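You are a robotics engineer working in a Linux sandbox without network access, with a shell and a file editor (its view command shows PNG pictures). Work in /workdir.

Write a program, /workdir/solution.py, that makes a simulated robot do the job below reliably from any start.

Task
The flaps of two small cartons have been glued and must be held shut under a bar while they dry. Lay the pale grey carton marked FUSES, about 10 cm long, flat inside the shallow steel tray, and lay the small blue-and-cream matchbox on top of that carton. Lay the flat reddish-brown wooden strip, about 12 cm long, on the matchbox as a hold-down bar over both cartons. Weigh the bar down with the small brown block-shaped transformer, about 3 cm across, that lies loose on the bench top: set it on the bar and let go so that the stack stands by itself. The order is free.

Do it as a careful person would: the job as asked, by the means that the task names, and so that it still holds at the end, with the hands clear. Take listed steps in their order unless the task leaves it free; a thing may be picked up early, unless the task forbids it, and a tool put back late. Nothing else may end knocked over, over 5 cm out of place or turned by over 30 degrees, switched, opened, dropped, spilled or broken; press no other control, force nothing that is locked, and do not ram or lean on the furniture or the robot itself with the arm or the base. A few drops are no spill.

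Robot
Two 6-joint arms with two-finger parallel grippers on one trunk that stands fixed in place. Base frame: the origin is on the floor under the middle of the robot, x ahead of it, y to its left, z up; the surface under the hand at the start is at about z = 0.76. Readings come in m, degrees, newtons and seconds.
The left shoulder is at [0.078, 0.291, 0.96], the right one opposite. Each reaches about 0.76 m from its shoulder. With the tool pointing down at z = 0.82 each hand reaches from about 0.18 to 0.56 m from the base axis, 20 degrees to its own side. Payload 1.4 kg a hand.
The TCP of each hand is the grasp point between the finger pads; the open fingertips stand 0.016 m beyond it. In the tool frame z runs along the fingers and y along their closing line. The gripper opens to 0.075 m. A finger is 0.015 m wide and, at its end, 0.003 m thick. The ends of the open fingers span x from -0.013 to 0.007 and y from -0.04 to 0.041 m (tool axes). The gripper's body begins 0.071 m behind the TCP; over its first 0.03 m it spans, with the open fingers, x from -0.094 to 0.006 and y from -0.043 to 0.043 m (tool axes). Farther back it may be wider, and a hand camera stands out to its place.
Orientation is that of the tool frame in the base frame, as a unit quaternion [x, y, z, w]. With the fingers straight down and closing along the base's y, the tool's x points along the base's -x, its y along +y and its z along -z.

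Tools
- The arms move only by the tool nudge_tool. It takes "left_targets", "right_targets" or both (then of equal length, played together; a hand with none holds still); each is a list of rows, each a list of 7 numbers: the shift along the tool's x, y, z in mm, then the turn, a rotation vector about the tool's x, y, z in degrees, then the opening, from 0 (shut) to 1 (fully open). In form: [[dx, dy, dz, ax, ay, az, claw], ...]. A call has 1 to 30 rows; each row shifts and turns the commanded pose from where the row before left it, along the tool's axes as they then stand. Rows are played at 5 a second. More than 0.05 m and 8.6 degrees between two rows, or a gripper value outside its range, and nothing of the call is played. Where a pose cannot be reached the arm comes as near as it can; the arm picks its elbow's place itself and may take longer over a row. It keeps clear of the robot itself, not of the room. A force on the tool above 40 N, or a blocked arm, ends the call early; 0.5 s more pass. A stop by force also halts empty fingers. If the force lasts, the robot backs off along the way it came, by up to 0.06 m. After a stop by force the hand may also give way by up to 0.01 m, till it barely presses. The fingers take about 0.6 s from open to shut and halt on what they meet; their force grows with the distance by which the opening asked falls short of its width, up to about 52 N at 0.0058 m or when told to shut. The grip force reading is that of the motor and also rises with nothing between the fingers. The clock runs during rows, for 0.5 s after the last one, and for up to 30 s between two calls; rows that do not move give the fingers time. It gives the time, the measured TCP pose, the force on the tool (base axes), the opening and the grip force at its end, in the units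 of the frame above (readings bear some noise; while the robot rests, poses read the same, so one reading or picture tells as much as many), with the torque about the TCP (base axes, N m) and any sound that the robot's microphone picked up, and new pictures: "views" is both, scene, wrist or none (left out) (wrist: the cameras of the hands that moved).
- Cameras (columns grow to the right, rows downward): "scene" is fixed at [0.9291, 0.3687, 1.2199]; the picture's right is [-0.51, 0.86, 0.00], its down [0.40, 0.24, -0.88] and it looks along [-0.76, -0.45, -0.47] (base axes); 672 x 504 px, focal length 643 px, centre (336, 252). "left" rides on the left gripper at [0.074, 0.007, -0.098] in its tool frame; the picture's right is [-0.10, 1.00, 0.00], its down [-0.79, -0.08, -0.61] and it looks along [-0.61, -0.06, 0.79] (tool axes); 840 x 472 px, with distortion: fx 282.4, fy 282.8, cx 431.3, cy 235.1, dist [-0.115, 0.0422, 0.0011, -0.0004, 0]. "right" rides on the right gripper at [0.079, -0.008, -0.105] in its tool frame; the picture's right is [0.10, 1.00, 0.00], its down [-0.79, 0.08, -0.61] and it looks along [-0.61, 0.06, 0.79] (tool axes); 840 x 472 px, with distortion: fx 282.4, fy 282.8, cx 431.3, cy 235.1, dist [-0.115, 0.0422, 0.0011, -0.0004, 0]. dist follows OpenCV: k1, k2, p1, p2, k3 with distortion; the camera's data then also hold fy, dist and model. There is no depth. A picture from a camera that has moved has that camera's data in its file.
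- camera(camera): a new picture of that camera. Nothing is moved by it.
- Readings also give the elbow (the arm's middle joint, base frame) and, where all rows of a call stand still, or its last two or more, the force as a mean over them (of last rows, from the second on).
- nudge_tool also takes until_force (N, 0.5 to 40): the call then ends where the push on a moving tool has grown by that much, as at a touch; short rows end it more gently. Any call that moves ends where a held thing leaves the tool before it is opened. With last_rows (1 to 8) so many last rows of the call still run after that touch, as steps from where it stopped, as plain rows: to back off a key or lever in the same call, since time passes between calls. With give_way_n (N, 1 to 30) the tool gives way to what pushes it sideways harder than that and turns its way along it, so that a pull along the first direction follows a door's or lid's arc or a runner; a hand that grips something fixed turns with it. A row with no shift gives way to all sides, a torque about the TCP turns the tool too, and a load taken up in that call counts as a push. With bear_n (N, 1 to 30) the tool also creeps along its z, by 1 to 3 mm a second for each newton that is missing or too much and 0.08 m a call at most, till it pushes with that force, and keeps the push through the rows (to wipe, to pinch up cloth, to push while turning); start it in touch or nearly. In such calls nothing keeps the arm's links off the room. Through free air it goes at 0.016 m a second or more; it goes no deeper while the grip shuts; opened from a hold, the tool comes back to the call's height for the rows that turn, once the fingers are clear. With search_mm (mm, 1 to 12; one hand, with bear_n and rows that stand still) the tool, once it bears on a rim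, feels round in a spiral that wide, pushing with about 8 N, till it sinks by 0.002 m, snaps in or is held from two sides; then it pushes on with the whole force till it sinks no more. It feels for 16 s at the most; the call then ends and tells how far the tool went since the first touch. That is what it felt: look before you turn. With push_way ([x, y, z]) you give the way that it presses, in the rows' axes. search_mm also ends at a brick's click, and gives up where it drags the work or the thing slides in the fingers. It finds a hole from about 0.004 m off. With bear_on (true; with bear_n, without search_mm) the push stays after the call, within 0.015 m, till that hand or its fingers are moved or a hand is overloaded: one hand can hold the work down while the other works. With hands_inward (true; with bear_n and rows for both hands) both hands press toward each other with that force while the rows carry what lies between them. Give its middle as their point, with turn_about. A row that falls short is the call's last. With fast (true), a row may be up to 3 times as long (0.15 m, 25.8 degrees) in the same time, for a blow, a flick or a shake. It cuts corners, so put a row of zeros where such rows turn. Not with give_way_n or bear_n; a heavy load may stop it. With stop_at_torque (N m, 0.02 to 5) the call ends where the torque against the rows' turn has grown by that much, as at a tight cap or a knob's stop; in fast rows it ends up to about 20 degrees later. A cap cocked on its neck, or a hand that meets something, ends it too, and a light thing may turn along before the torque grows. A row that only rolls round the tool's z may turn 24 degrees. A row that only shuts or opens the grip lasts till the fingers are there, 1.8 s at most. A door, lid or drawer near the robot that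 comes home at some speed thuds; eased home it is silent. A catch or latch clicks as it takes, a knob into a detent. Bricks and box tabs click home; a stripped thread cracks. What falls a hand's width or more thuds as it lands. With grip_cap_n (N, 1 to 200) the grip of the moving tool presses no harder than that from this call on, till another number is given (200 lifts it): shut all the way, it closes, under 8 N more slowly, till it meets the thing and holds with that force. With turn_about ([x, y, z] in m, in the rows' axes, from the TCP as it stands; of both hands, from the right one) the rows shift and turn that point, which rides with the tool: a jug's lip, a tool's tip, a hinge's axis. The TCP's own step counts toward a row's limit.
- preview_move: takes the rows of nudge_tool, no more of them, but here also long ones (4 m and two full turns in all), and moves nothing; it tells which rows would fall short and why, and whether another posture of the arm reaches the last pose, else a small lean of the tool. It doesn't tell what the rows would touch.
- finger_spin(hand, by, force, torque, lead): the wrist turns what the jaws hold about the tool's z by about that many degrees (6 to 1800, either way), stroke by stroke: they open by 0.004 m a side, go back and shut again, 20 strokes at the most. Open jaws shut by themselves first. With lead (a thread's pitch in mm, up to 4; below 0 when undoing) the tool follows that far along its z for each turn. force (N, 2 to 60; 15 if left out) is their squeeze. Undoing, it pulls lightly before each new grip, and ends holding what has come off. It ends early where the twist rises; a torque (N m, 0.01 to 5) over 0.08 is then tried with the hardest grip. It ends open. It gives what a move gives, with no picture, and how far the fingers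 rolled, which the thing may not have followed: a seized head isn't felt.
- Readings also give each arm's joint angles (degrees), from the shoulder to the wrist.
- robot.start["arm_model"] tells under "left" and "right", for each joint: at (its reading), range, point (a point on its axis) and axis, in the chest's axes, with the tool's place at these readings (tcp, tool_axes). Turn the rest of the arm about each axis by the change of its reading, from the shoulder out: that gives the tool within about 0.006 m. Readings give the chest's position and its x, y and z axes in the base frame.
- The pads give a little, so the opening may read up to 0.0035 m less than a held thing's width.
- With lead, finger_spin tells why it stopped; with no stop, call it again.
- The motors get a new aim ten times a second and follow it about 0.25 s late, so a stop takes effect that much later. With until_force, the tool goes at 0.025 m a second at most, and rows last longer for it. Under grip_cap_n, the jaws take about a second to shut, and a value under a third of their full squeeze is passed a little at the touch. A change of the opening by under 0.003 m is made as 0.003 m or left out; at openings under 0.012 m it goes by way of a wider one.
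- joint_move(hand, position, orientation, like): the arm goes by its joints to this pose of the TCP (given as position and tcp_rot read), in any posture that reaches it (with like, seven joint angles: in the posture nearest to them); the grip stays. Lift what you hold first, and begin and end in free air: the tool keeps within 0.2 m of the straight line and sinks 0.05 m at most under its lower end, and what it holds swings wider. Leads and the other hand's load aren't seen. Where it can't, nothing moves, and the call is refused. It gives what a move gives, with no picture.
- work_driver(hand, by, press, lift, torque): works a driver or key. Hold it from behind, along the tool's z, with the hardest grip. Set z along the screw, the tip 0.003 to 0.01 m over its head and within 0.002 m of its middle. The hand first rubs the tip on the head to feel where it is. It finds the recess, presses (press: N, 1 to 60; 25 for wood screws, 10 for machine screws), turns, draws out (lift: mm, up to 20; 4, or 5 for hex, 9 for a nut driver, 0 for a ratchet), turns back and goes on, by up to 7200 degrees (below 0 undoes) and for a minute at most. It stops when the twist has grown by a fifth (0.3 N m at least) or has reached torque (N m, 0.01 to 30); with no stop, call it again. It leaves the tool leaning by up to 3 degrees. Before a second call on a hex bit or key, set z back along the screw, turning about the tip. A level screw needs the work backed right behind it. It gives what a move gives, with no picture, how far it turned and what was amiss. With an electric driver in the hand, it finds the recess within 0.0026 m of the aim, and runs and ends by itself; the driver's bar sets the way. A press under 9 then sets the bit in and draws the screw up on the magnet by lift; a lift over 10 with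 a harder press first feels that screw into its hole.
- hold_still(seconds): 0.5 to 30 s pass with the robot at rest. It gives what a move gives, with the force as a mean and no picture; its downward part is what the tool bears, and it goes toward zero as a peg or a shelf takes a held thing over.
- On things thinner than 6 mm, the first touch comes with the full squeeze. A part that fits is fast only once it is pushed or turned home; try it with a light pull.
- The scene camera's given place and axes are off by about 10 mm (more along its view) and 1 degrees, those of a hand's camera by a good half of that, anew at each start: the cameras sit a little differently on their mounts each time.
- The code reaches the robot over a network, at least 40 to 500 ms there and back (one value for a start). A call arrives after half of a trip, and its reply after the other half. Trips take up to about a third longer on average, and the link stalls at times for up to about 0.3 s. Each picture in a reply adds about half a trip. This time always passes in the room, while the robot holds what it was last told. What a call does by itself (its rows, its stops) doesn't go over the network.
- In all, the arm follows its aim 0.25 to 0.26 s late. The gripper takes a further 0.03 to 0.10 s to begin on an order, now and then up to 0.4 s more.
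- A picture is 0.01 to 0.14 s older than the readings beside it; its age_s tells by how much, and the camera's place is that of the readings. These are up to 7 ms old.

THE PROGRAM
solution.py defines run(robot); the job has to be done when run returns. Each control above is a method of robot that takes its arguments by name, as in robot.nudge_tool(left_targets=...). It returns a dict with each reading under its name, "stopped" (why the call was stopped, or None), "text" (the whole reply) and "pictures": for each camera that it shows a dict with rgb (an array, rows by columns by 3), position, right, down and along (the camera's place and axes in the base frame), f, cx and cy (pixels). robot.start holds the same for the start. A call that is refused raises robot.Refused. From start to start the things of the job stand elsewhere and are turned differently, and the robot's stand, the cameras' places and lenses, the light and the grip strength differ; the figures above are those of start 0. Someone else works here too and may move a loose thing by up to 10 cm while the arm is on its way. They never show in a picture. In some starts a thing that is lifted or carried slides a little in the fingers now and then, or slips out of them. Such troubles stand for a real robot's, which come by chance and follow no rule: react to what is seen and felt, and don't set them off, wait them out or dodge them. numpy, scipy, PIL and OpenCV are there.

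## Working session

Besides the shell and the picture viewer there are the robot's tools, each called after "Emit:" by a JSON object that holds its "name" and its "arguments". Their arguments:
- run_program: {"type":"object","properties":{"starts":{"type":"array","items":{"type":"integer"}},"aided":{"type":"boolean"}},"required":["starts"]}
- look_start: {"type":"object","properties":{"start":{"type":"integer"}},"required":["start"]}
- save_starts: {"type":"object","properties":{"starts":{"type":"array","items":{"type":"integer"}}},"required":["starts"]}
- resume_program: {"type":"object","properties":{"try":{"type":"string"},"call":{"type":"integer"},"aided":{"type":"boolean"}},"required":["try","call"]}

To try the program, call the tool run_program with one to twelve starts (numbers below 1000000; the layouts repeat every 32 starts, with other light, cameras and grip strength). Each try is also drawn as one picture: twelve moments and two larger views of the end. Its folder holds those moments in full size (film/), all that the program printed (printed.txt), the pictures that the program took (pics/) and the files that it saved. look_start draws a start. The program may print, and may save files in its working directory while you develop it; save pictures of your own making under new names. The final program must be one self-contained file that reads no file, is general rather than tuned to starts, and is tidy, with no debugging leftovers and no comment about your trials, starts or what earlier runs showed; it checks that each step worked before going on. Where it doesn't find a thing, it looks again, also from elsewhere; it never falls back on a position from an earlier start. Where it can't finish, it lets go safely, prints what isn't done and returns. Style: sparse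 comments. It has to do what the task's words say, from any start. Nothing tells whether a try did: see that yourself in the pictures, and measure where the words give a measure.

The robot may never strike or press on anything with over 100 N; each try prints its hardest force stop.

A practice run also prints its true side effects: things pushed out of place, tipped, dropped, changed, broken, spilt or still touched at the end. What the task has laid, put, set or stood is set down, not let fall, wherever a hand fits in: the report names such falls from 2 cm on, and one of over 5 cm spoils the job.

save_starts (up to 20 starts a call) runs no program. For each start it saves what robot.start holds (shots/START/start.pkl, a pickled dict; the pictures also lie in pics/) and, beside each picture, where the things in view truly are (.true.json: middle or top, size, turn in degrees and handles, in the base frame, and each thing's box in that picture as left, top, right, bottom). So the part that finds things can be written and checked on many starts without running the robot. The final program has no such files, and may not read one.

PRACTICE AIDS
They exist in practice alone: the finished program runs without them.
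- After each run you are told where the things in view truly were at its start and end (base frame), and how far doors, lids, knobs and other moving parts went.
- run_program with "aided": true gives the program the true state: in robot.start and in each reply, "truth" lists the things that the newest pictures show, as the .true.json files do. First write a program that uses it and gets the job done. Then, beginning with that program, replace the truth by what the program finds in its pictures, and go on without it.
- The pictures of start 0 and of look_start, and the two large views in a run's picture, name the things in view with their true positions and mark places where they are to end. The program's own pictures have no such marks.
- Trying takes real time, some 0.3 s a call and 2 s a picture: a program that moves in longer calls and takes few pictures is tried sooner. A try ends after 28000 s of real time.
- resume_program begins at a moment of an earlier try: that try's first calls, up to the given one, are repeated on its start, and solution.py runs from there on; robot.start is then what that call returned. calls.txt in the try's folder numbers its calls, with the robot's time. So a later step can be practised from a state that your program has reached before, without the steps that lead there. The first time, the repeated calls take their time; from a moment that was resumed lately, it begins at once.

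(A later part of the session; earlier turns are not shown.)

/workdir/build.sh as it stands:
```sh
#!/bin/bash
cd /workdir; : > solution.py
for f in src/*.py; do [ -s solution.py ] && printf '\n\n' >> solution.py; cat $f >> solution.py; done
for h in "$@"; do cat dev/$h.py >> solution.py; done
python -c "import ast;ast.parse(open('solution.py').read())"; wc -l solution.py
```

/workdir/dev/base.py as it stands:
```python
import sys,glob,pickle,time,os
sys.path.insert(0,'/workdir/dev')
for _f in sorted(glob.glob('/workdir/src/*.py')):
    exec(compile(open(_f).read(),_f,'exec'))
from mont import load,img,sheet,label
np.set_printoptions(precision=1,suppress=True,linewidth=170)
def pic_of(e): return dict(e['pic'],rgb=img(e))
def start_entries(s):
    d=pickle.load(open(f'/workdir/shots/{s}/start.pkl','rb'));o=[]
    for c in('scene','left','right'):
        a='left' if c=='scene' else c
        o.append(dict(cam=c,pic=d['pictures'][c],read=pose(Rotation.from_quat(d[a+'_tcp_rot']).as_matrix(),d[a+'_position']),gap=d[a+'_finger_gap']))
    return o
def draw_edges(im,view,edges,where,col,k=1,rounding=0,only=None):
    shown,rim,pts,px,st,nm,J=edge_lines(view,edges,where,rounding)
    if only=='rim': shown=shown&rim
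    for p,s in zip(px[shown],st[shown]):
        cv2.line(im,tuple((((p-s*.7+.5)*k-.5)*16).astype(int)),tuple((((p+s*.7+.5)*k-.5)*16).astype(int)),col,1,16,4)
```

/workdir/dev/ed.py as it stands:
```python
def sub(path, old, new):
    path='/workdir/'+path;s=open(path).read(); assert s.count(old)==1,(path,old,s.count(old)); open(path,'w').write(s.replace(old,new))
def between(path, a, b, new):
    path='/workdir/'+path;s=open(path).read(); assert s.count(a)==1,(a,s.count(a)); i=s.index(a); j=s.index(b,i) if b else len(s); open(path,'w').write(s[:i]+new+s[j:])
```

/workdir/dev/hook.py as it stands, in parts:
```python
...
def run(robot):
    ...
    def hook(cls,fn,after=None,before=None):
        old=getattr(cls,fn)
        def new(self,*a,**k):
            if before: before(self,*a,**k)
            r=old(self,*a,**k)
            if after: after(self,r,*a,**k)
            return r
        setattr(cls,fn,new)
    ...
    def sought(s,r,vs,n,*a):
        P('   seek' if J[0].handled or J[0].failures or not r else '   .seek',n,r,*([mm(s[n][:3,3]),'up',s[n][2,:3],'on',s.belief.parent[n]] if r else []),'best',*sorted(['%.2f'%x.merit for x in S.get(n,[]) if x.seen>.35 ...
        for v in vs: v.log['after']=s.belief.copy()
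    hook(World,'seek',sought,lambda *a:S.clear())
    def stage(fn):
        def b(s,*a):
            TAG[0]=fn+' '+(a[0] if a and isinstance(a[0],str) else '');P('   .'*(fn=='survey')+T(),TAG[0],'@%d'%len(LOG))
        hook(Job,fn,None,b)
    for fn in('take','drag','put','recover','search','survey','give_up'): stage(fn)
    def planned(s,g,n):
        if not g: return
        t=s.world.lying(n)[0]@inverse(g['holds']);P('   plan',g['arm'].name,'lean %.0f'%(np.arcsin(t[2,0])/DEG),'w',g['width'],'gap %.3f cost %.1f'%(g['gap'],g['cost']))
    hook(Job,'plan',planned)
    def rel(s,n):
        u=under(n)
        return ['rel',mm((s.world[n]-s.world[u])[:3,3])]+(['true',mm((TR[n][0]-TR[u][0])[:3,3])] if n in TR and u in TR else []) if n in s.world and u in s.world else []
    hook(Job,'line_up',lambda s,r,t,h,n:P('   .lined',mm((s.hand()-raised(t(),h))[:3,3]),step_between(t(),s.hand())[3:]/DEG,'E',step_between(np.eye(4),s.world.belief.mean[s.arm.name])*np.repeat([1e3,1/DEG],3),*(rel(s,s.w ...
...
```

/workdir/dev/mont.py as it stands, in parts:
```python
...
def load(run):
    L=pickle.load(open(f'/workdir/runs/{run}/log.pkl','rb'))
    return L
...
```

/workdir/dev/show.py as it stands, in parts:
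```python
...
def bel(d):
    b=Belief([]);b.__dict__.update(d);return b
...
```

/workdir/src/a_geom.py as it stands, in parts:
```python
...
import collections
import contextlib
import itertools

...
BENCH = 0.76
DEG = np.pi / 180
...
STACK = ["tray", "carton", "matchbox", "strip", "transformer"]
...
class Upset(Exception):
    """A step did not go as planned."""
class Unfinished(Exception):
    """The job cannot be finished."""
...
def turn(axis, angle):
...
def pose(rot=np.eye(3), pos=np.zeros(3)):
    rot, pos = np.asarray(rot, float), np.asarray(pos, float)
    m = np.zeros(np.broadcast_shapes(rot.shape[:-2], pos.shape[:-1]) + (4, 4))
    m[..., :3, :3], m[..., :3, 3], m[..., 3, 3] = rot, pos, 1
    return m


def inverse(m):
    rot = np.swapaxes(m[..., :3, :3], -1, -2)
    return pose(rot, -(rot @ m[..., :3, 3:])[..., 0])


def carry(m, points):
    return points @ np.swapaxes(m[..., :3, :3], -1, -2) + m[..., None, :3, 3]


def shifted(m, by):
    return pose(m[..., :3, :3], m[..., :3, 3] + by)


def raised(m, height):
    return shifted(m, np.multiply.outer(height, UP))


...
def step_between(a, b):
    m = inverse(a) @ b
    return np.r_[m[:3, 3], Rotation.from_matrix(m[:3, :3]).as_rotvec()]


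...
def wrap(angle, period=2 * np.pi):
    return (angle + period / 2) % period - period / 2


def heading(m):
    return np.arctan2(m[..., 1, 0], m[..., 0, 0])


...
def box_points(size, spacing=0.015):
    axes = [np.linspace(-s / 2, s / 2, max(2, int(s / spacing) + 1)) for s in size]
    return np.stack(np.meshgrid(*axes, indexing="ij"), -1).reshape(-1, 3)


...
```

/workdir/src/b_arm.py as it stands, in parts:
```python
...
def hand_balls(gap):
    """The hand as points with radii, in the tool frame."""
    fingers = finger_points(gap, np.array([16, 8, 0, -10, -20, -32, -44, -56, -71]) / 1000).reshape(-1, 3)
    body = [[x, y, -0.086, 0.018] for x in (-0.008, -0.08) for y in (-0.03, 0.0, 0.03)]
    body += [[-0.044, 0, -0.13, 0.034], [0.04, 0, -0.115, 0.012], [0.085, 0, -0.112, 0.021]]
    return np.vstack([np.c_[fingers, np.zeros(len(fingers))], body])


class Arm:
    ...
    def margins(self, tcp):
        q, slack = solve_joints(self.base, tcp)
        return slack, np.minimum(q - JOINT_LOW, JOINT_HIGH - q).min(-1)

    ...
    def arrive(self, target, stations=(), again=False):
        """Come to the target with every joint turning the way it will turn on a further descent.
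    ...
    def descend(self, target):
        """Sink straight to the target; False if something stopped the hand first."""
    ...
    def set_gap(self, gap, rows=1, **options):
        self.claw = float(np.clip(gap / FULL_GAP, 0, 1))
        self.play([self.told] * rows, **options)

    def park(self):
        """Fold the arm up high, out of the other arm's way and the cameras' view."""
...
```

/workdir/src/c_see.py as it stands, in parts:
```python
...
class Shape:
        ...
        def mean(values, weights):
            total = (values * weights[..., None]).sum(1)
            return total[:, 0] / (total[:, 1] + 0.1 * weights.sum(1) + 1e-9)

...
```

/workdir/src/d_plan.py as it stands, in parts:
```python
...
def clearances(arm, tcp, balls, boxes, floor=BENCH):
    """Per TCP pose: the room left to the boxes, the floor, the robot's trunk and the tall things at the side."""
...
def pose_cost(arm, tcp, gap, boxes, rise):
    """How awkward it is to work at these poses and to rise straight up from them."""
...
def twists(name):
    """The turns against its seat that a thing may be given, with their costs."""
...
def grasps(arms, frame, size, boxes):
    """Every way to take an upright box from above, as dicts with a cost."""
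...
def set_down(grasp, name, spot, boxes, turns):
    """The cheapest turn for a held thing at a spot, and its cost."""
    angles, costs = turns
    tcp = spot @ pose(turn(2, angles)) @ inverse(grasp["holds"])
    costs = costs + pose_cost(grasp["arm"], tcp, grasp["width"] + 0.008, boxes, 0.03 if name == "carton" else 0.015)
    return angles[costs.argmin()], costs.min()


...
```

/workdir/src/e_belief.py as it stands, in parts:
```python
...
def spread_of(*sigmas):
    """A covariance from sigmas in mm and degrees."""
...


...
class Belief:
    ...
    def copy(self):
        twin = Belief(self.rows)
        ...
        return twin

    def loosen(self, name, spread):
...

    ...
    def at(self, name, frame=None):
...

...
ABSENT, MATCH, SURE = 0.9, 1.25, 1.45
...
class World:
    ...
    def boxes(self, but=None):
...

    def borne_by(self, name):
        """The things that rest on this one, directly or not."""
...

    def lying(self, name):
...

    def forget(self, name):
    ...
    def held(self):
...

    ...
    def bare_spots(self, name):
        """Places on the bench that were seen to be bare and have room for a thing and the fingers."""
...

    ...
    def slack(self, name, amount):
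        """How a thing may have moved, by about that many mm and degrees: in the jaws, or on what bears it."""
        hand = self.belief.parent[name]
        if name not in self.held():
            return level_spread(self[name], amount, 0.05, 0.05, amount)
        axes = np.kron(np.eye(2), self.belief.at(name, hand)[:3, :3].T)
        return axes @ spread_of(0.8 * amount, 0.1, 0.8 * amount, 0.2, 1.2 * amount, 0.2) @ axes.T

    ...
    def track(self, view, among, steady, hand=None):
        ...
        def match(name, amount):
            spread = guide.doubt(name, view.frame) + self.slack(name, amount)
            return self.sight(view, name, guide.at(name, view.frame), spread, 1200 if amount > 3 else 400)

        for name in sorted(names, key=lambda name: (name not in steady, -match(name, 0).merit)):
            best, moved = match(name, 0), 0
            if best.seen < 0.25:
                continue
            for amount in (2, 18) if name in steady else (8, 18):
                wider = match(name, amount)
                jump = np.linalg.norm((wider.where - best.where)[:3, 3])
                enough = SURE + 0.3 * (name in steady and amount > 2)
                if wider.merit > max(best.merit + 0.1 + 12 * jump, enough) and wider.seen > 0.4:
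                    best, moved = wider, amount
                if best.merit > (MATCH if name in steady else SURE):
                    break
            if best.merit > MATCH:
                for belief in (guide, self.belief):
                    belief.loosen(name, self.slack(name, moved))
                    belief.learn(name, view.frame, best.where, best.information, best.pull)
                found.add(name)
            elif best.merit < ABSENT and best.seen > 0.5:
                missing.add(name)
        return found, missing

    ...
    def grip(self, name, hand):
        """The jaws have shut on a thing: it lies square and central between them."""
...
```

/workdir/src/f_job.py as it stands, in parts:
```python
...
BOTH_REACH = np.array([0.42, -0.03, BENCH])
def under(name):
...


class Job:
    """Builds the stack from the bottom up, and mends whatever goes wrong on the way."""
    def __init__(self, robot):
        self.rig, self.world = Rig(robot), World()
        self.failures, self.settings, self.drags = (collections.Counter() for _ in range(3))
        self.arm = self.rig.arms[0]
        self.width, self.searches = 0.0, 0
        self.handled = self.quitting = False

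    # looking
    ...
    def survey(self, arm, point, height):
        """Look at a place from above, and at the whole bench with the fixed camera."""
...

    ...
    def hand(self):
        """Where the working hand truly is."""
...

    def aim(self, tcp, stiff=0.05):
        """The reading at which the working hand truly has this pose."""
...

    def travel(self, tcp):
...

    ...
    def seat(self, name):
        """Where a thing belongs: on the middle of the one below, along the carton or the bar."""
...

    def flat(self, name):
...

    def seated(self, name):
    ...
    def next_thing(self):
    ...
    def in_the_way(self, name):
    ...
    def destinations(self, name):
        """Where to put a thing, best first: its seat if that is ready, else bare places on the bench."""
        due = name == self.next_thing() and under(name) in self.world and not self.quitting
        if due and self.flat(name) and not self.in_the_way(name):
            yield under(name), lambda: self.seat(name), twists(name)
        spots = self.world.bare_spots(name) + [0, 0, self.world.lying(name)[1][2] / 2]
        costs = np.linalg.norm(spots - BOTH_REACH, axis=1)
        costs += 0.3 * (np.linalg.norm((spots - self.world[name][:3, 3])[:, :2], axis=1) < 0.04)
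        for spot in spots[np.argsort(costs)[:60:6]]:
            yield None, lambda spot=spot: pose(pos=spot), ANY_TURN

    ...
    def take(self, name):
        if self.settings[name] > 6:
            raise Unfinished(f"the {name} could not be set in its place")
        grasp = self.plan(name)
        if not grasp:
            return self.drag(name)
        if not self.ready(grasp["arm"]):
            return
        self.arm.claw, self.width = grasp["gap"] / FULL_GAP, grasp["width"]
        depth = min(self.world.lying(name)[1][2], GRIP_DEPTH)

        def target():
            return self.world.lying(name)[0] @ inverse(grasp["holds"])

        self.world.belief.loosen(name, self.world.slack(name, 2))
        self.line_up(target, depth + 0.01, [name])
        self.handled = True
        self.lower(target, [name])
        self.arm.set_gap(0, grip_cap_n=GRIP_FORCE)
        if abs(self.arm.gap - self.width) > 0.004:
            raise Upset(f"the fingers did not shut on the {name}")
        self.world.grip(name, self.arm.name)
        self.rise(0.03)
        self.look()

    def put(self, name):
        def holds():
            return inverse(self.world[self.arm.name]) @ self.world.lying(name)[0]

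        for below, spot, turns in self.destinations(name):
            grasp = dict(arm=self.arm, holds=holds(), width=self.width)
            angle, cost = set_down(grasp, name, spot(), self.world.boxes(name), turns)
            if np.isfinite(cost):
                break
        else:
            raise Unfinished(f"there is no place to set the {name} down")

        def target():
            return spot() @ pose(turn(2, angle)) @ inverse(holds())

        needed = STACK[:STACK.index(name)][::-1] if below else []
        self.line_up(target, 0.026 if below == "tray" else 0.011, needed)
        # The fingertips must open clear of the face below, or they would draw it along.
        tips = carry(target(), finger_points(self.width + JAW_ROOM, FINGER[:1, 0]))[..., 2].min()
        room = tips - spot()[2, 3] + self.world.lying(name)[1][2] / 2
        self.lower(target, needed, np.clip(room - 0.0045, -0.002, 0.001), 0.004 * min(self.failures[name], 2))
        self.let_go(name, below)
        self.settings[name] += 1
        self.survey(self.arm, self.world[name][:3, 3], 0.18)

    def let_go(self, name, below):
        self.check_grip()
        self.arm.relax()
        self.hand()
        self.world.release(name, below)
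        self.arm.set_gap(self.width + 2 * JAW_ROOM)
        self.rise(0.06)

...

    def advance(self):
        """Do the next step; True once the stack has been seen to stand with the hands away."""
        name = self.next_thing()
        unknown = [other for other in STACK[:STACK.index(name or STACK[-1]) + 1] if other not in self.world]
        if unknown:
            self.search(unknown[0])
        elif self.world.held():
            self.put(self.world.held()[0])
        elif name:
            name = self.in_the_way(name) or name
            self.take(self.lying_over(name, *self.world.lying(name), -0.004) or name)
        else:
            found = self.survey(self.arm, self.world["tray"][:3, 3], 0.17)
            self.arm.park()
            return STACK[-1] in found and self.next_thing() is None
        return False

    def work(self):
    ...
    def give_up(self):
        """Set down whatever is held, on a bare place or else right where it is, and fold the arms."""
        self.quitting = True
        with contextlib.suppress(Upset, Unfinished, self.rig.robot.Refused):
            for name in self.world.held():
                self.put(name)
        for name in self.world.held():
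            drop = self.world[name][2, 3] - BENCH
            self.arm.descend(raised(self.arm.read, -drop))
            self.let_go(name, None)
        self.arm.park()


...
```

```bash
cd /workdir/dev; export OMP_NUM_THREADS=1 OPENBLAS_NUM_THREADS=1; cat > t_put.py <<'EOF'
# python t_put.py RUN i name: set-down costs from the belief logged after look i
from show import *
class Fake:
    Refused=type('Refused',(Exception,),{})
    def __init__(s): s.start=pickle.load(open('/workdir/shots/0/start.pkl','rb'))
L=load(sys.argv[1]);i=int(sys.argv[2]);name=sys.argv[3];j=Job(Fake());W=j.world;W.belief=bel(L[i]['after']).copy()
for a in j.rig.arms:
    if a.name in W: a.error=W.belief.mean[a.name]
    if a.name==L[i]['hand']: j.arm=a
print('next',j.next_thing(),[j.seated(n) for n in STACK[1:]],'in way',j.in_the_way(name))
bx=W.boxes(name);an,tc=twists(name)
def costs(g):
    tcp=j.seat(name)@pose(turn(2,an))@inverse(g['holds']);c=pose_cost(g['arm'],tcp,g['width']+.008,bx,.015);sl,li=g['arm'].margins(tcp)
    room,_,tr,_=clearances(g['arm'],tcp,hand_balls(g['width']+.008),bx)
    print([('%.0f'%(a/DEG),'%.1f'%x,'sl %.0f lim %.0f room %.1f'%(s*1e3,l/DEG,r*1e3)) for a,x,s,l,r in zip(an,c,sl,li,room) if l>0])
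if W.held(): costs(dict(arm=j.arm,holds=inverse(W[j.arm.name])@W.lying(name)[0],width=L[i]['gap']))
else:
    for g in sorted(grasps(j.rig.arms,*W.lying(name),bx),key=lambda g:g['cost'])[:6]:
        print(g['arm'].name,'%.0f'%(np.arcsin((W.lying(name)[0]@inverse(g['holds']))[2,0])/DEG),g['width'],'%.1f'%g['cost']);costs(g)
EOF
python t_put.py 021_start97 57 transformer;python t_put.py 021_start97 66 transformer
```

```text
next transformer [True, np.True_, np.True_, False] in way None
left -40 0.026 4.7
[('0', '1.5', 'sl 39 lim 30 room 5.2'), ('15', '2.0', 'sl 33 lim 26 room 5.0'), ('30', '4.6', 'sl 18 lim 15 room 4.8'), ('330', '2.9', 'sl 24 lim 20 room 4.9'), ('345', '1.7', 'sl 36 lim 28 room 5.1')]
left -45 0.026 5.3
[('0', '0.9', 'sl 59 lim 40 room 5.2'), ('15', '1.1', 'sl 52 lim 37 room 5.0'), ('30', '1.9', 'sl 35 lim 27 room 4.8'), ('45', 'inf', 'sl 7 lim 4 room 4.8'), ('315', '3.8', 'sl 18 lim 15 room 4.8'), ('330', '1.4', 'sl 42 lim 31 room 4.9'), ('345', '1.0', 'sl 56 lim 39 room 5.1')]
left -35 0.026 6.7
[('0', '4.2', 'sl 18 lim 15 room 5.2'), ('15', '6.4', 'sl 13 lim 10 room 4.9'), ('330', 'inf', 'sl 5 lim 1 room 4.9'), ('345', '4.9', 'sl 15 lim 13 room 5.2')]
left -50 0.026 8.4
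[('0', '0.8', 'sl 79 lim 49 room 5.3'), ('15', '0.9', 'sl 71 lim 45 room 5.1'), ('30', '1.2', 'sl 51 lim 36 room 4.9'), ('45', '3.9', 'sl 20 lim 17 room 4.8'), ('315', '1.9', 'sl 33 lim 26 room 4.8'), ('330', '1.0', 'sl 60 lim 40 room 4.9'), ('345', '0.8', 'sl 75 lim 47 room 5.0')]
next carton [False, np.True_, np.False_, False] in way strip
[('0', '1.1', 'sl 61 lim 41 room 4.4'), ('15', '1.4', 'sl 54 lim 37 room 4.2'), ('30', '2.3', 'sl 36 lim 28 room 4.2'), ('45', 'inf', 'sl 8 lim 5 room 4.1'), ('315', '4.0', 'sl 19 lim 16 room 4.1'), ('330', '1.6', 'sl 43 lim 32 room 4.2'), ('345', '1.2', 'sl 57 lim 39 room 4.4')]
```

```bash
cd /workdir/dev; export OMP_NUM_THREADS=1 OPENBLAS_NUM_THREADS=1; cat > t_rel.py <<'EOF'
# python t_rel.py RUN a b: believed offsets of the layers against the truth
from show import *
L=load(sys.argv[1])
for i in range(int(sys.argv[2]),int(sys.argv[3]),2):
    e=L[i];B=bel(e['after']);T=e['T'];o=[]
    for u,n in zip(STACK,STACK[1:]):
        if B.parent.get(n)==u: o+=[n[:3],((B.at(n)-B.at(u))-(T[n][0]-T[u][0]))[:3,3].round(3)*1e3,'%.0f'%(wrap(heading(B.at(n))-heading(T[n][0]),np.pi)/DEG)]
    print(i,e['tag'],'tray',((B.at('tray')-T['tray'][0])[:3,3]*1e3).round(),'%.0f'%(wrap(heading(B.at('tray'))-heading(T['tray'][0]),np.pi)/DEG),*o)
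EOF
python t_rel.py 021_start97 54 78; grep '^   \. \(5[6-9]\|6[0-9]\) ' ../runs/021_start97/o.txt | cut -c1-200; python show.py 021_start97 60,62,64,61,63,65 1.6 b carton
```

```text
54 249s #147 put strip tray [ 3.  1. -0.] -0 car [-0. -1. -0.] -0 mat [ 1.  0. -0.] 0
56 259s #154 survey  tray [ 3.  2. -0.] -0 car [-0. -1. -0.] -0 mat [ 1.  0. -0.] 1 str [-0.  0.  0.] -0
58 266s #159 take transformer tray [ 3.  1. -0.] -0 car [-0. -1. -0.] -0 mat [ 1.  0. -0.] 0 str [-0. -0.  0.] -0
60 274s #163 take transformer tray [ 3.  1. -0.] -0 car [-0. -1. -0.] -0 mat [ 1.  0. -0.] 0 str [-1. -0.  0.] -0
62 280s #167 take transformer tray [ 3.  1. -0.] -1 car [-0. -1. -0.] -0 mat [ 1.  0. -0.] -0 str [-0. -0.  0.] -1
64 289s #174 take transformer tray [ 3.  1. -0.] -1 car [ 7. 16. -0.] -0 mat [ 1. -0. -0.] -0 str [-0. -0.  1.] -1
66 296s #179 take transformer tray [ 3.  1. -0.] -0 car [ 7. 15. -0.] -0 mat [ -5. -12.  -0.] 1 str [ -6. -12.   1.] -1
68 304s #184 put transformer tray [ 3.  1. -0.] -1 car [ 6. 13. -0.] -1 mat [ -2. -12.  -0.] 1 str [-3. -4.  0.] -1
70 311s #188 put transformer tray [ 3.  1. -0.] -0 car [ 4.  5. -0.] 6 mat [ -1. -12.  -0.] 9 str [-3. -3.  0.] 6
72 318s #192 put transformer tray [ 4.  1. -0.] -0 car [-4.  6. -0.] 2 mat [-1. -8. -0.] 3 str [-0.  1.  0.] -3
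74 324s #198 put transformer tray [ 4.  9. -0.] -2 car [-7. -4. -0.] 10 mat [ 0. -9. -0.] 10 str [-1.  1.  0.] 4
76 335s #205 survey  tray [ 7.  9. -0.] -3 car [-4. -5. -0.] 9 mat [ 1. -9. -0.] 9 str [-1.  1.  0.] 1
   . 57 s  tray+ 1.74/1.68 v0.4 carto+ 1.50/1.47 v0.4 strip+ 2.31/2.31 v0.9 trans+ 1.97/1.98 v1.0
   . 56 l  tray+ 1.66/1.75 v0.6 carto+ 1.52/1.55 v0.7 strip+ 2.23/2.22 v1.0 match? 1.12/1.00/0.97 v0.2 trans+ 1.90/1.90 v1.0
   . 59 s  tray+ 2.03/2.00 v0.3 carto+ 1.65/1.71 v0.3 strip+ 2.22/2.22 v0.3 trans+ 1.87/1.87 v1.0
   . 58 l  tray+ 1.62/1.64 v0.4 carto+ 1.95/1.97 v0.4 strip+ 2.21/2.22 v0.9 match+ 2.32/2.51 v0.3 trans+ 1.73/1.73 v1.0
   . 61 s  trans+ 1.69/1.70 v0.7
   . 60 l  tray+ 1.41/1.65/1.65 v0.4 carto+ 1.78/1.67 v0.5 strip+ 2.22/2.27 v0.8 trans+ 1.83/1.85 v1.0 match+ 1.42/1.93/1.98 v0.6
   . 63 s  trans+ 1.81/1.81 v0.8
   . 62 l  tray+ 1.56/1.62 v0.4 carto+ 1.96/1.81 v0.5 strip+ 2.26/1.91 v1.0 trans+ 1.83/1.83 v1.0 match+ 1.86/1.84 v0.8
   . 65 s  trans? 1.07/0.93/1.17 v0.3
   . 64 l  tray? 1.23 v0.4 carto+ 1.69/2.05 v0.4 strip+ 1.81/1.82 v0.6 trans+ 1.84/1.89 v1.0 match+ 1.86/1.97 v0.6
   . 66 l  trans+ 2.88/2.83 v0.6
   . 67 s  carto? 0.60/1.30/0.77 v0.3 strip? 1.09 v0.2 trans+ 1.99/1.99 v0.5
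   . 66 l  tray? 1.52 v0.2 carto? 1.17/1.14/0.95 v0.9 strip+ 1.72/2.11 v0.8 match+ 1.38/1.71 v0.6
   . 68 l  trans+ 2.78/2.78 v0.7
   . 69 s  tray? 1.46 v0.2 carto- 0.80/0.90/0.95 v0.9 strip+ 2.33/2.32 v0.9 match+ 1.57/2.23 v0.4 trans+ 2.06/2.06 v0.5
   . 68 l  tray+ 1.53/1.57 v0.5 carto- 0.41/1.35/1.35 v0.6 strip+ 2.41/2.41 v1.0
```

View /workdir/out/a.png

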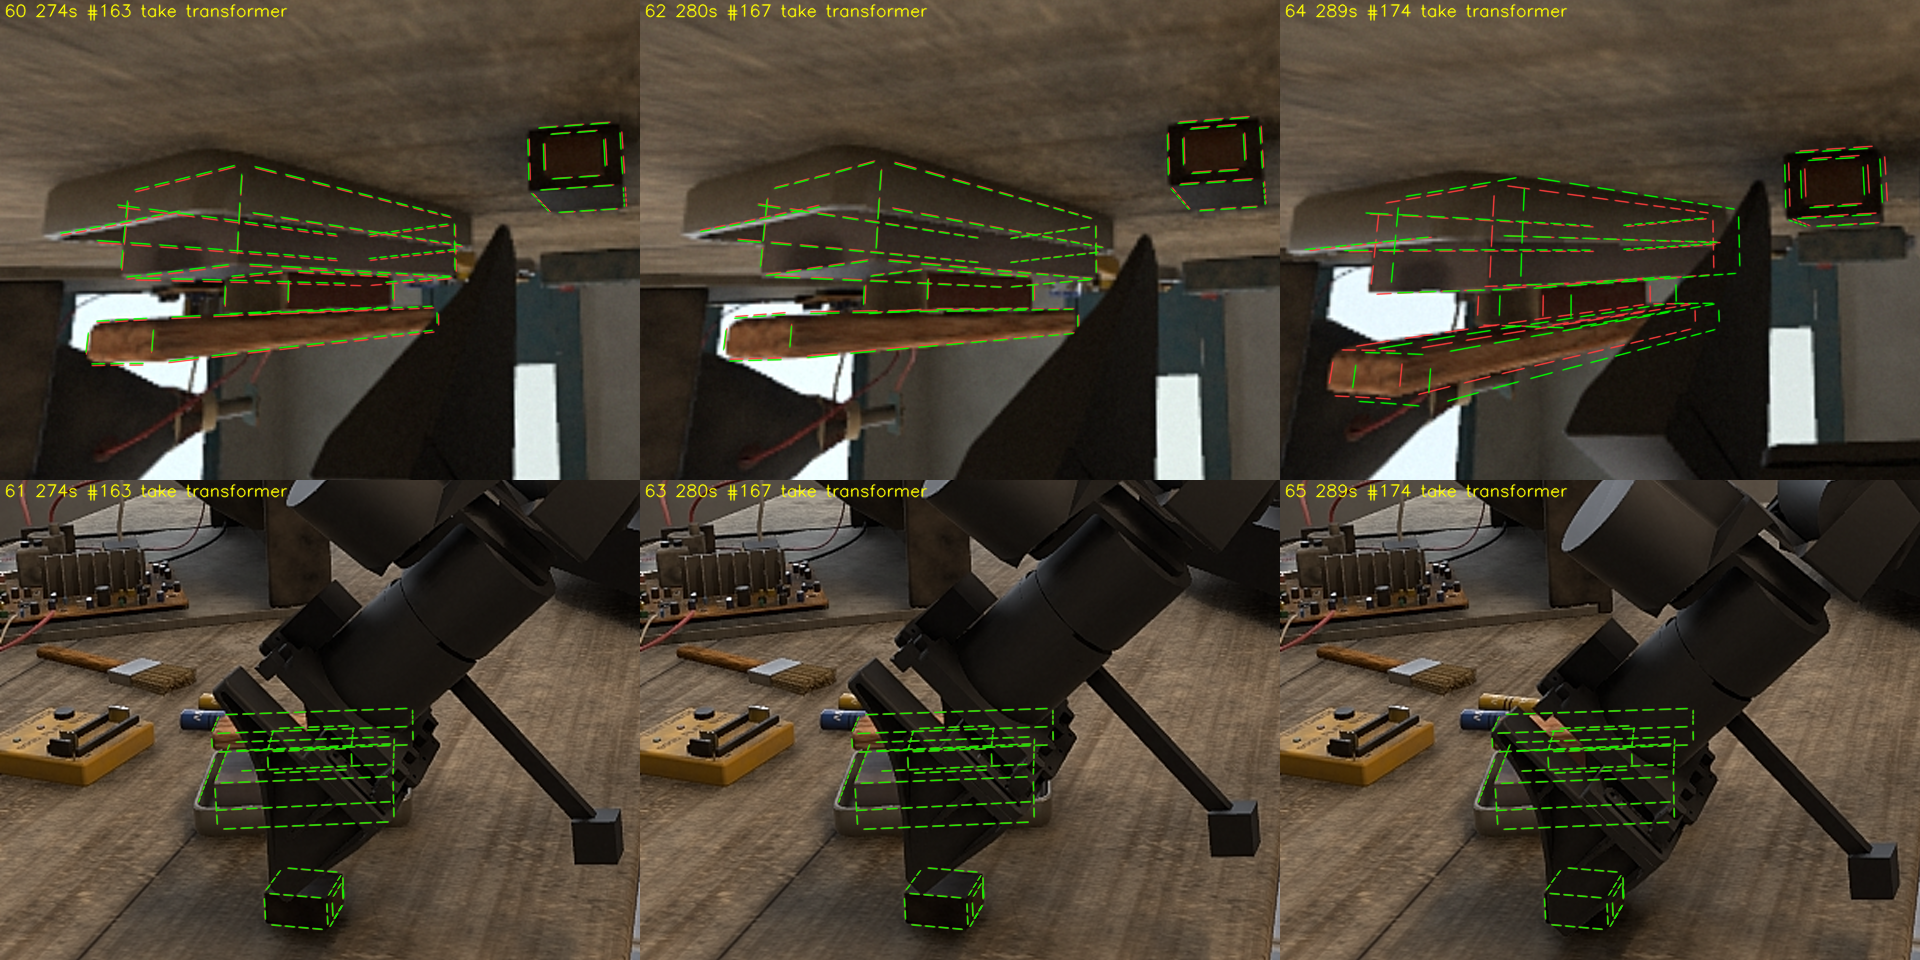

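```bash
cd /workdir/dev; export OMP_NUM_THREADS=1 OPENBLAS_NUM_THREADS=1; PYTHONPATH=. python - <<'EOF'
from ed import *
between('src/e_belief.py','            for amount in (2, 18) if name in steady else (8, 18):\n','            if best.merit > MATCH:\n                for belief','''            calm = name in steady or bool(self.borne_by(name))
            for amount in (2, 8, 18)[1 - calm:]:
                wider = match(name, amount)
                shift, spin = np.linalg.norm(step_between(best.where, wider.where).reshape(2, 3), axis=1)
                enough = max(best.merit + 0.1 + 12 * shift + 0.4 * spin, SURE + 0.3 * (calm and amount > 8))
                if wider.merit > enough and wider.seen > 0.4:
                    best, moved = wider, amount
                if best.merit > (MATCH if calm else SURE):
                    break
''')
sub('src/e_belief.py','spread_of(0.8 * amount, 0.1, 0.8 * amount, 0.2, 1.2 * amount, 0.2)','spread_of(0.8 * amount, 0.1, 0.8 * amount, 0.2, 1.2 * amount ** 0.6, 0.2)')
sub('src/a_geom.py','import contextlib\n','')
sub('src/f_job.py','''        self.width, self.searches = 0.0, 0
        self.handled = self.quitting = False
''','''        self.width, self.source = 0.0, None
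        self.handled, self.searches, self.layers = False, 0, 0
''')
sub('src/f_job.py','''        due = name == self.next_thing() and under(name) in self.world and not self.quitting
        if due and self.flat(name) and not self.in_the_way(name):
''','''        if name == self.next_thing() and under(name) in self.world and self.flat(name) and not self.in_the_way(name):
''')
between('src/f_job.py','        """Set down whatever is held, on a bare','        self.arm.park()\n\n\ndef run','''        """Put back whatever is held, and fold the arms."""
        for name in self.world.held():
            self.put_back(name)
''')
sub('src/f_job.py','''        self.world.grip(name, self.arm.name)
''','''        self.world.grip(name, self.arm.name)
        self.source = self.arm.read
''')
sub('src/f_job.py','''            raise Unfinished(f"there is no place to set the {name} down")
''','''            self.put_back(name)
            raise Upset(f"there was no way to set the {name} down elsewhere")
''')
sub('src/f_job.py','''    def let_go(self, name, below):''','''    def put_back(self, name):
        self.travel(raised(self.source, 0.05))
        self.arm.arrive(raised(self.source, 0.02))
        self.arm.descend(self.source)
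        self.let_go(name, None)

    def let_go(self, name, below):''')
sub('src/f_job.py','''    def advance(self):
        """Do the next step; True once the stack has been seen to stand with the hands away."""
        name = self.next_thing()
''','''    def second_look(self):
        """If the stack seems to have lost a layer, look at it afresh before anything is undone."""
        def layers():
            return (STACK + [None]).index(self.next_thing()) - 1

        if layers() < self.layers and self.next_thing() not in self.world.held() and "tray" in self.world:
            for name in STACK[:self.layers + 1]:
                if name in self.world:
                    self.world.belief.loosen(name, self.world.slack(name, 4))
            self.survey(self.arm, self.world["tray"][:3, 3], 0.18)
        self.layers = layers()

    def advance(self):
        """Do the next step; True once the stack has been seen to stand with the hands away."""
        self.second_look()
        name = self.next_thing()
''')
sub('dev/hook.py',"'survey','give_up')","'survey','give_up','put_back')")
EOF
cd ..; ./build.sh hook; cd dev; python t_look.py 021_start97 64,88 | cut -c1-400
```

```text
1746 solution.py
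64 E [ 1.7  2.6 -3.9  0.4 -0.2 -1.5] sd [2.  2.3 2.  0.7 0.6 0.7] q [-19.2  62.8  63.6  12.1 -17.4  20.5]
   ((set(), set()), (set(), set()), ({'strip', 'transformer', 'tray', 'matchbox', 'carton'}, set())) 
   s.trans 1.09/1.09/1.11/1.21 l.tray 1.53/1.54/1.56 l.carto 1.78/1.69/1.69 l.strip 1.81/1.81/1.82 l.trans 1.82/1.84/1.89 l.match 1.86/1.86/2.06 
   E [ 2.6  3.9 -4.3  0.4 -0.4 -1.8]
88 E [ 0.6 -2.6  0.   0.4 -0.4 -1.7] sd [2.7 2.8 2.1 1.2 0.9 1.1] q [ 22.7  55.5  56.8  39.1  21.3 -31. ]
   ((set(), set()), ({'carton', 'strip', 'transformer', 'tray'}, set()), ({'matchbox', 'strip', 'carton', 'tray'}, set())) 
   r.trans 1.24/1.24/1.12/1.21 s.tray 1.75/1.75/1.74 s.carto 1.72/1.70/1.70 s.strip 2.20/2.27/2.27 s.trans 1.17/1.17/1.29/1.67 r.tray 1.42/1.27/1.41 r.carto 1.68/1.65/1.67 r.strip 1.77/1.77/1.78 r.match 2.32/2.17/2.23 
   E [-0.1 -4.1 -0.3  0.6 -0.6 -1.3]
```

```bash
cd /workdir/dev; export OMP_NUM_THREADS=1 OPENBLAS_NUM_THREADS=1; PYTHONPATH=. python - <<'EOF'
from ed import *
sub('src/e_belief.py','for amount in (2, 8, 18)[1 - calm:]:','for amount in (8, 18) if not calm else (2,) if name in self.held() else (2, 8, 18):')
EOF
cat > t_merits.py <<'EOF'
import re,glob,sys,collections,numpy as np
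np.set_printoptions(precision=2,suppress=True)
D=collections.defaultdict(list)
for r in sorted(glob.glob('/workdir/runs/0*')):
    if r[14:17]<sys.argv[1]: continue
    stage=''
    for l in open(r+'/o.txt'):
        m=re.match(r'\d+s #\d+ (\w+) ?(\w*)',l)
        if m: stage=m.groups()
        m=re.match(r'   \. (\d+) (\w) (.*)',l)
        if m and stage:
            for n,f,ms,v in re.findall(r'(\w+)([+?-]) ([\d./-]+) v([\d.]+)',m.group(3)):
                need=stage[1][:5]==n and stage[0]=='take' or stage[0]=='put' and n=={'carton':'tray','matchbox':'carto','strip':'match','transformer':'strip'}[stage[1]]
                if need and float(v)>.5: D[stage[0],n,m.group(2)=='s'].append((max(map(float,ms.split('/')[:2])),f,r[14:]+':'+m.group(1)))
for k,v in sorted(D.items()):
    a=np.array([x[0] for x in v]);print(k,len(v),np.percentile(a,[1,5,25,50]),[(x[2][4:],x[0]) for x in sorted(v) if x[0]<1.15][:9])
EOF
python t_merits.py 018
```

```text
('put', 'carto', False) 190 [1.71 1.77 2.01 2.12] []
('put', 'carto', True) 116 [1.83 1.92 2.07 2.17] []
('put', 'match', False) 4 [1.67 1.75 2.16 2.39] []
('put', 'match', True) 47 [2.03 2.07 2.18 2.27] []
('put', 'strip', False) 253 [1.71 1.82 1.95 2.05] [('start16:76', 1.02)]
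('put', 'strip', True) 270 [1.9  1.98 2.07 2.14] []
('put', 'tray', False) 76 [1.11 1.23 1.46 1.71] [('start98:16', 1.09), ('start66:26', 1.12), ('start16:22', 1.13)]
('put', 'tray', True) 174 [1.3  1.51 1.82 2.06] []
('take', 'carto', False) 231 [1.69 1.9  2.15 2.27] []
('take', 'carto', True) 242 [0.73 1.88 2.11 2.2 ] [('start44:5', 0.49), ('start38:3', 0.58), ('start100:5', 0.69), ('start81:5', 0.79)]
('take', 'match', False) 220 [1.57 1.74 1.99 2.21] [('start74:26', 0.15)]
('take', 'match', True) 151 [0.33 1.58 1.89 2.05] [('start102:27', 0.3), ('start72:23', 0.31), ('start98:21', 0.35), ('start74:27', 0.46)]
('take', 'strip', False) 230 [1.87 2.02 2.19 2.3 ] []
('take', 'strip', True) 224 [1.63 1.79 1.98 2.1 ] [('start18:35', 0.21), ('start83:45', 1.12)]
('take', 'trans', False) 223 [1.16 1.35 1.62 1.77] [('start97:82', 0.97), ('start45:68', 1.11)]
('take', 'trans', True) 183 [1.42 1.52 1.71 1.83] []
```

```bash
cd /workdir/dev; export OMP_NUM_THREADS=1 OPENBLAS_NUM_THREADS=1; cat t_slips.py; python t_slips.py 14 | cut -c1-200
```

```text
from show import *
import re
runs=sorted(os.listdir('../runs'));N=0
for run in runs:
    if not os.path.exists(f'../runs/{run}/o.txt') or not os.path.exists(f'../runs/{run}/mov.pkl') or int(run[:3])<int(sys.argv[1]): continue
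    N+=1;txt=open(f'../runs/{run}/o.txt').read()
    if 'left the tool' not in txt: continue
    L=load(run);M=pickle.load(open(f'../runs/{run}/mov.pkl','rb'))
    for m in re.finditer(r'!! \d+s #(\d+) stopped in row (\d+).*left the tool',txt):
        k=int(m[1]);num=lambda e:int(e['tag'].split()[1][1:])
        b=[e for e in L if num(e)<k][-1];a=[e for e in L if num(e)>k][1];n=[x for x in STACK if b['belief']['parent'].get(x) in('left','right')]
        n=n[0] if n else b['tag'].split()[-1]
        mv=[x for x in M if x['n']>k][0]
        print(run,k,'row',m[2],n,b['tag'].split()[2],'from',b['T'][n][0][:3,3]*1e3,'hand then',mv['read'][:3,3]*1e3,'lands',a['T'][n][0][:3,3]*1e3,'tilt',a['T'][n][1])
print(N)
015_start6 60 row 9 carton take from [277. -62. 794.] hand then [433.4   8.3 857.8] lands [400. -17. 789.] tilt 0
016_start10 134 row 5 strip take from [500. 105. 766.] hand then [504.9  89.8 783.1] lands [493. 100. 766.] tilt 0
016_start18 135 row 5 strip take from [518.  21. 766.] hand then [513.1  14.2 793.1] lands [509.  17. 766.] tilt 0
017_start32 207 row 5 strip take from [389. 126. 781.] hand then [431.   83.5 839.1] lands [402. 115. 766.] tilt 0
017_start32 294 row 5 transformer take from [556. 137. 772.] hand then [540.   87.1 869.5] lands [549. 139. 769.] tilt 0
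017_start32 327 row 4 transformer take from [546. 139. 787.] hand then [536.7 123.2 825.3] lands [544. 144. 769.] tilt 0
018_start18 37 row 9 carton put from [ 498. -136.  831.] hand then [ 500.2 -142.8  833.9] lands [ 499. -141.  779.] tilt 0
018_start38 176 row 8 transformer take from [590. 102. 783.] hand then [488.1  65.5 878.8] lands [544. 110. 769.] tilt 180
019_start68 137 row 6 strip take from [399.  56. 766.] hand then [399.   35.6 798. ] lands [395.  51. 766.] tilt 0
020_start66 23 row 6 carton take from [287. -76. 775.] hand then [278.8 -74.6 814.6] lands [284. -73. 775.] tilt 0
021_start100 148 row 4 strip take from [394.  52. 783.] hand then [413.1  28.1 844.1] lands [390.  48. 766.] tilt 0
021_start96 135 row 6 strip take from [446. 150. 766.] hand then [441.6 149.9 800.6] lands [441. 150. 766.] tilt 0
75
```

```bash
cd /workdir/dev; cat force_drag.py; cat > sabotage.py <<'EOF'


# ==== development sabotage
_hooked_run=run
def run(robot):
    rs=np.random.default_rng(int(abs(robot.start['left_position'][0])*1e4+abs(robot.start['pictures']['scene']['position'][0])*1e5)+SEED)
    todo={STACK[1+rs.integers(4)]:rs.choice(KINDS)}
    old=Job.put
    def put(s,name):
        kind=todo.pop(name,None)
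        if not kind: return old(s,name)
        W=s.world;holds=lambda:inverse(W[s.arm.name])@W.lying(name)[0]
        if kind=='back':
            s.travel(raised(s.arm.read,.04));s.put_back(name);print('SABOTAGE back',name);raise Upset('test')
        if kind=='edge':
            h=s.hand();lean=np.arcsin(h[2,0]);best=None
            for spot in W.bare_spots(name)[::3]:
                for a in np.arange(0,360,30)*DEG:
                    for sg in(-1,1):
                        rot=turn(2,a)@h[:3,:3]@turn(1,sg*70*DEG);t=pose(rot,spot);low=carry(t@holds(),box_points(W.lying(name)[1],1))[:,2].min();t=raised(t,BENCH+.003-low)
                        if rot[2,2]>-.55: continue
                        c=pose_cost(s.arm,t[None],s.width+.02,W.boxes(name),.02)[0]+5*np.linalg.norm(spot-BOTH_REACH)
                        if np.isfinite(c) and (best is None or c<best[0]): best=(c,t)
                if best and best[0]<2: break
            if not best: print('SABOTAGE none',name);return old(s,name)
            t=best[1];s.travel(raised(t,.04));s.arm.arrive(s.aim(raised(t,.015)));s.arm.descend(s.aim(t));off=t[:3,3]
        else:
            g=dict(arm=s.arm,holds=holds(),width=s.width);an,c=set_down(g,name,s.seat(name),W.boxes(name),twists(name))
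            a=rs.uniform(0,6.28);off=rs.uniform(.018,.05)*np.array([np.cos(a),np.sin(a),0])
            t=shifted(s.seat(name)@pose(turn(2,an+rs.normal(0,.2)))@inverse(holds()),off+[0,0,rs.uniform(.02,.04)])
            s.travel(t)
        s.arm.set_gap(s.width+.022);W.forget(name);print('SABOTAGE',kind,name,off.round(3));raise Upset('test')
    Job.put=put
    _hooked_run(robot)
SEED=0;KINDS=['drop','drop','drop','edge','edge','back']
EOF
cd ..; ./build.sh hook sabotage
```

```text
_plan=Job.plan
def _forced(self,name):
    return _plan(self,name) if self.drags[name] or self.settings[name] else None
Job.plan=_forced
1781 solution.py
```

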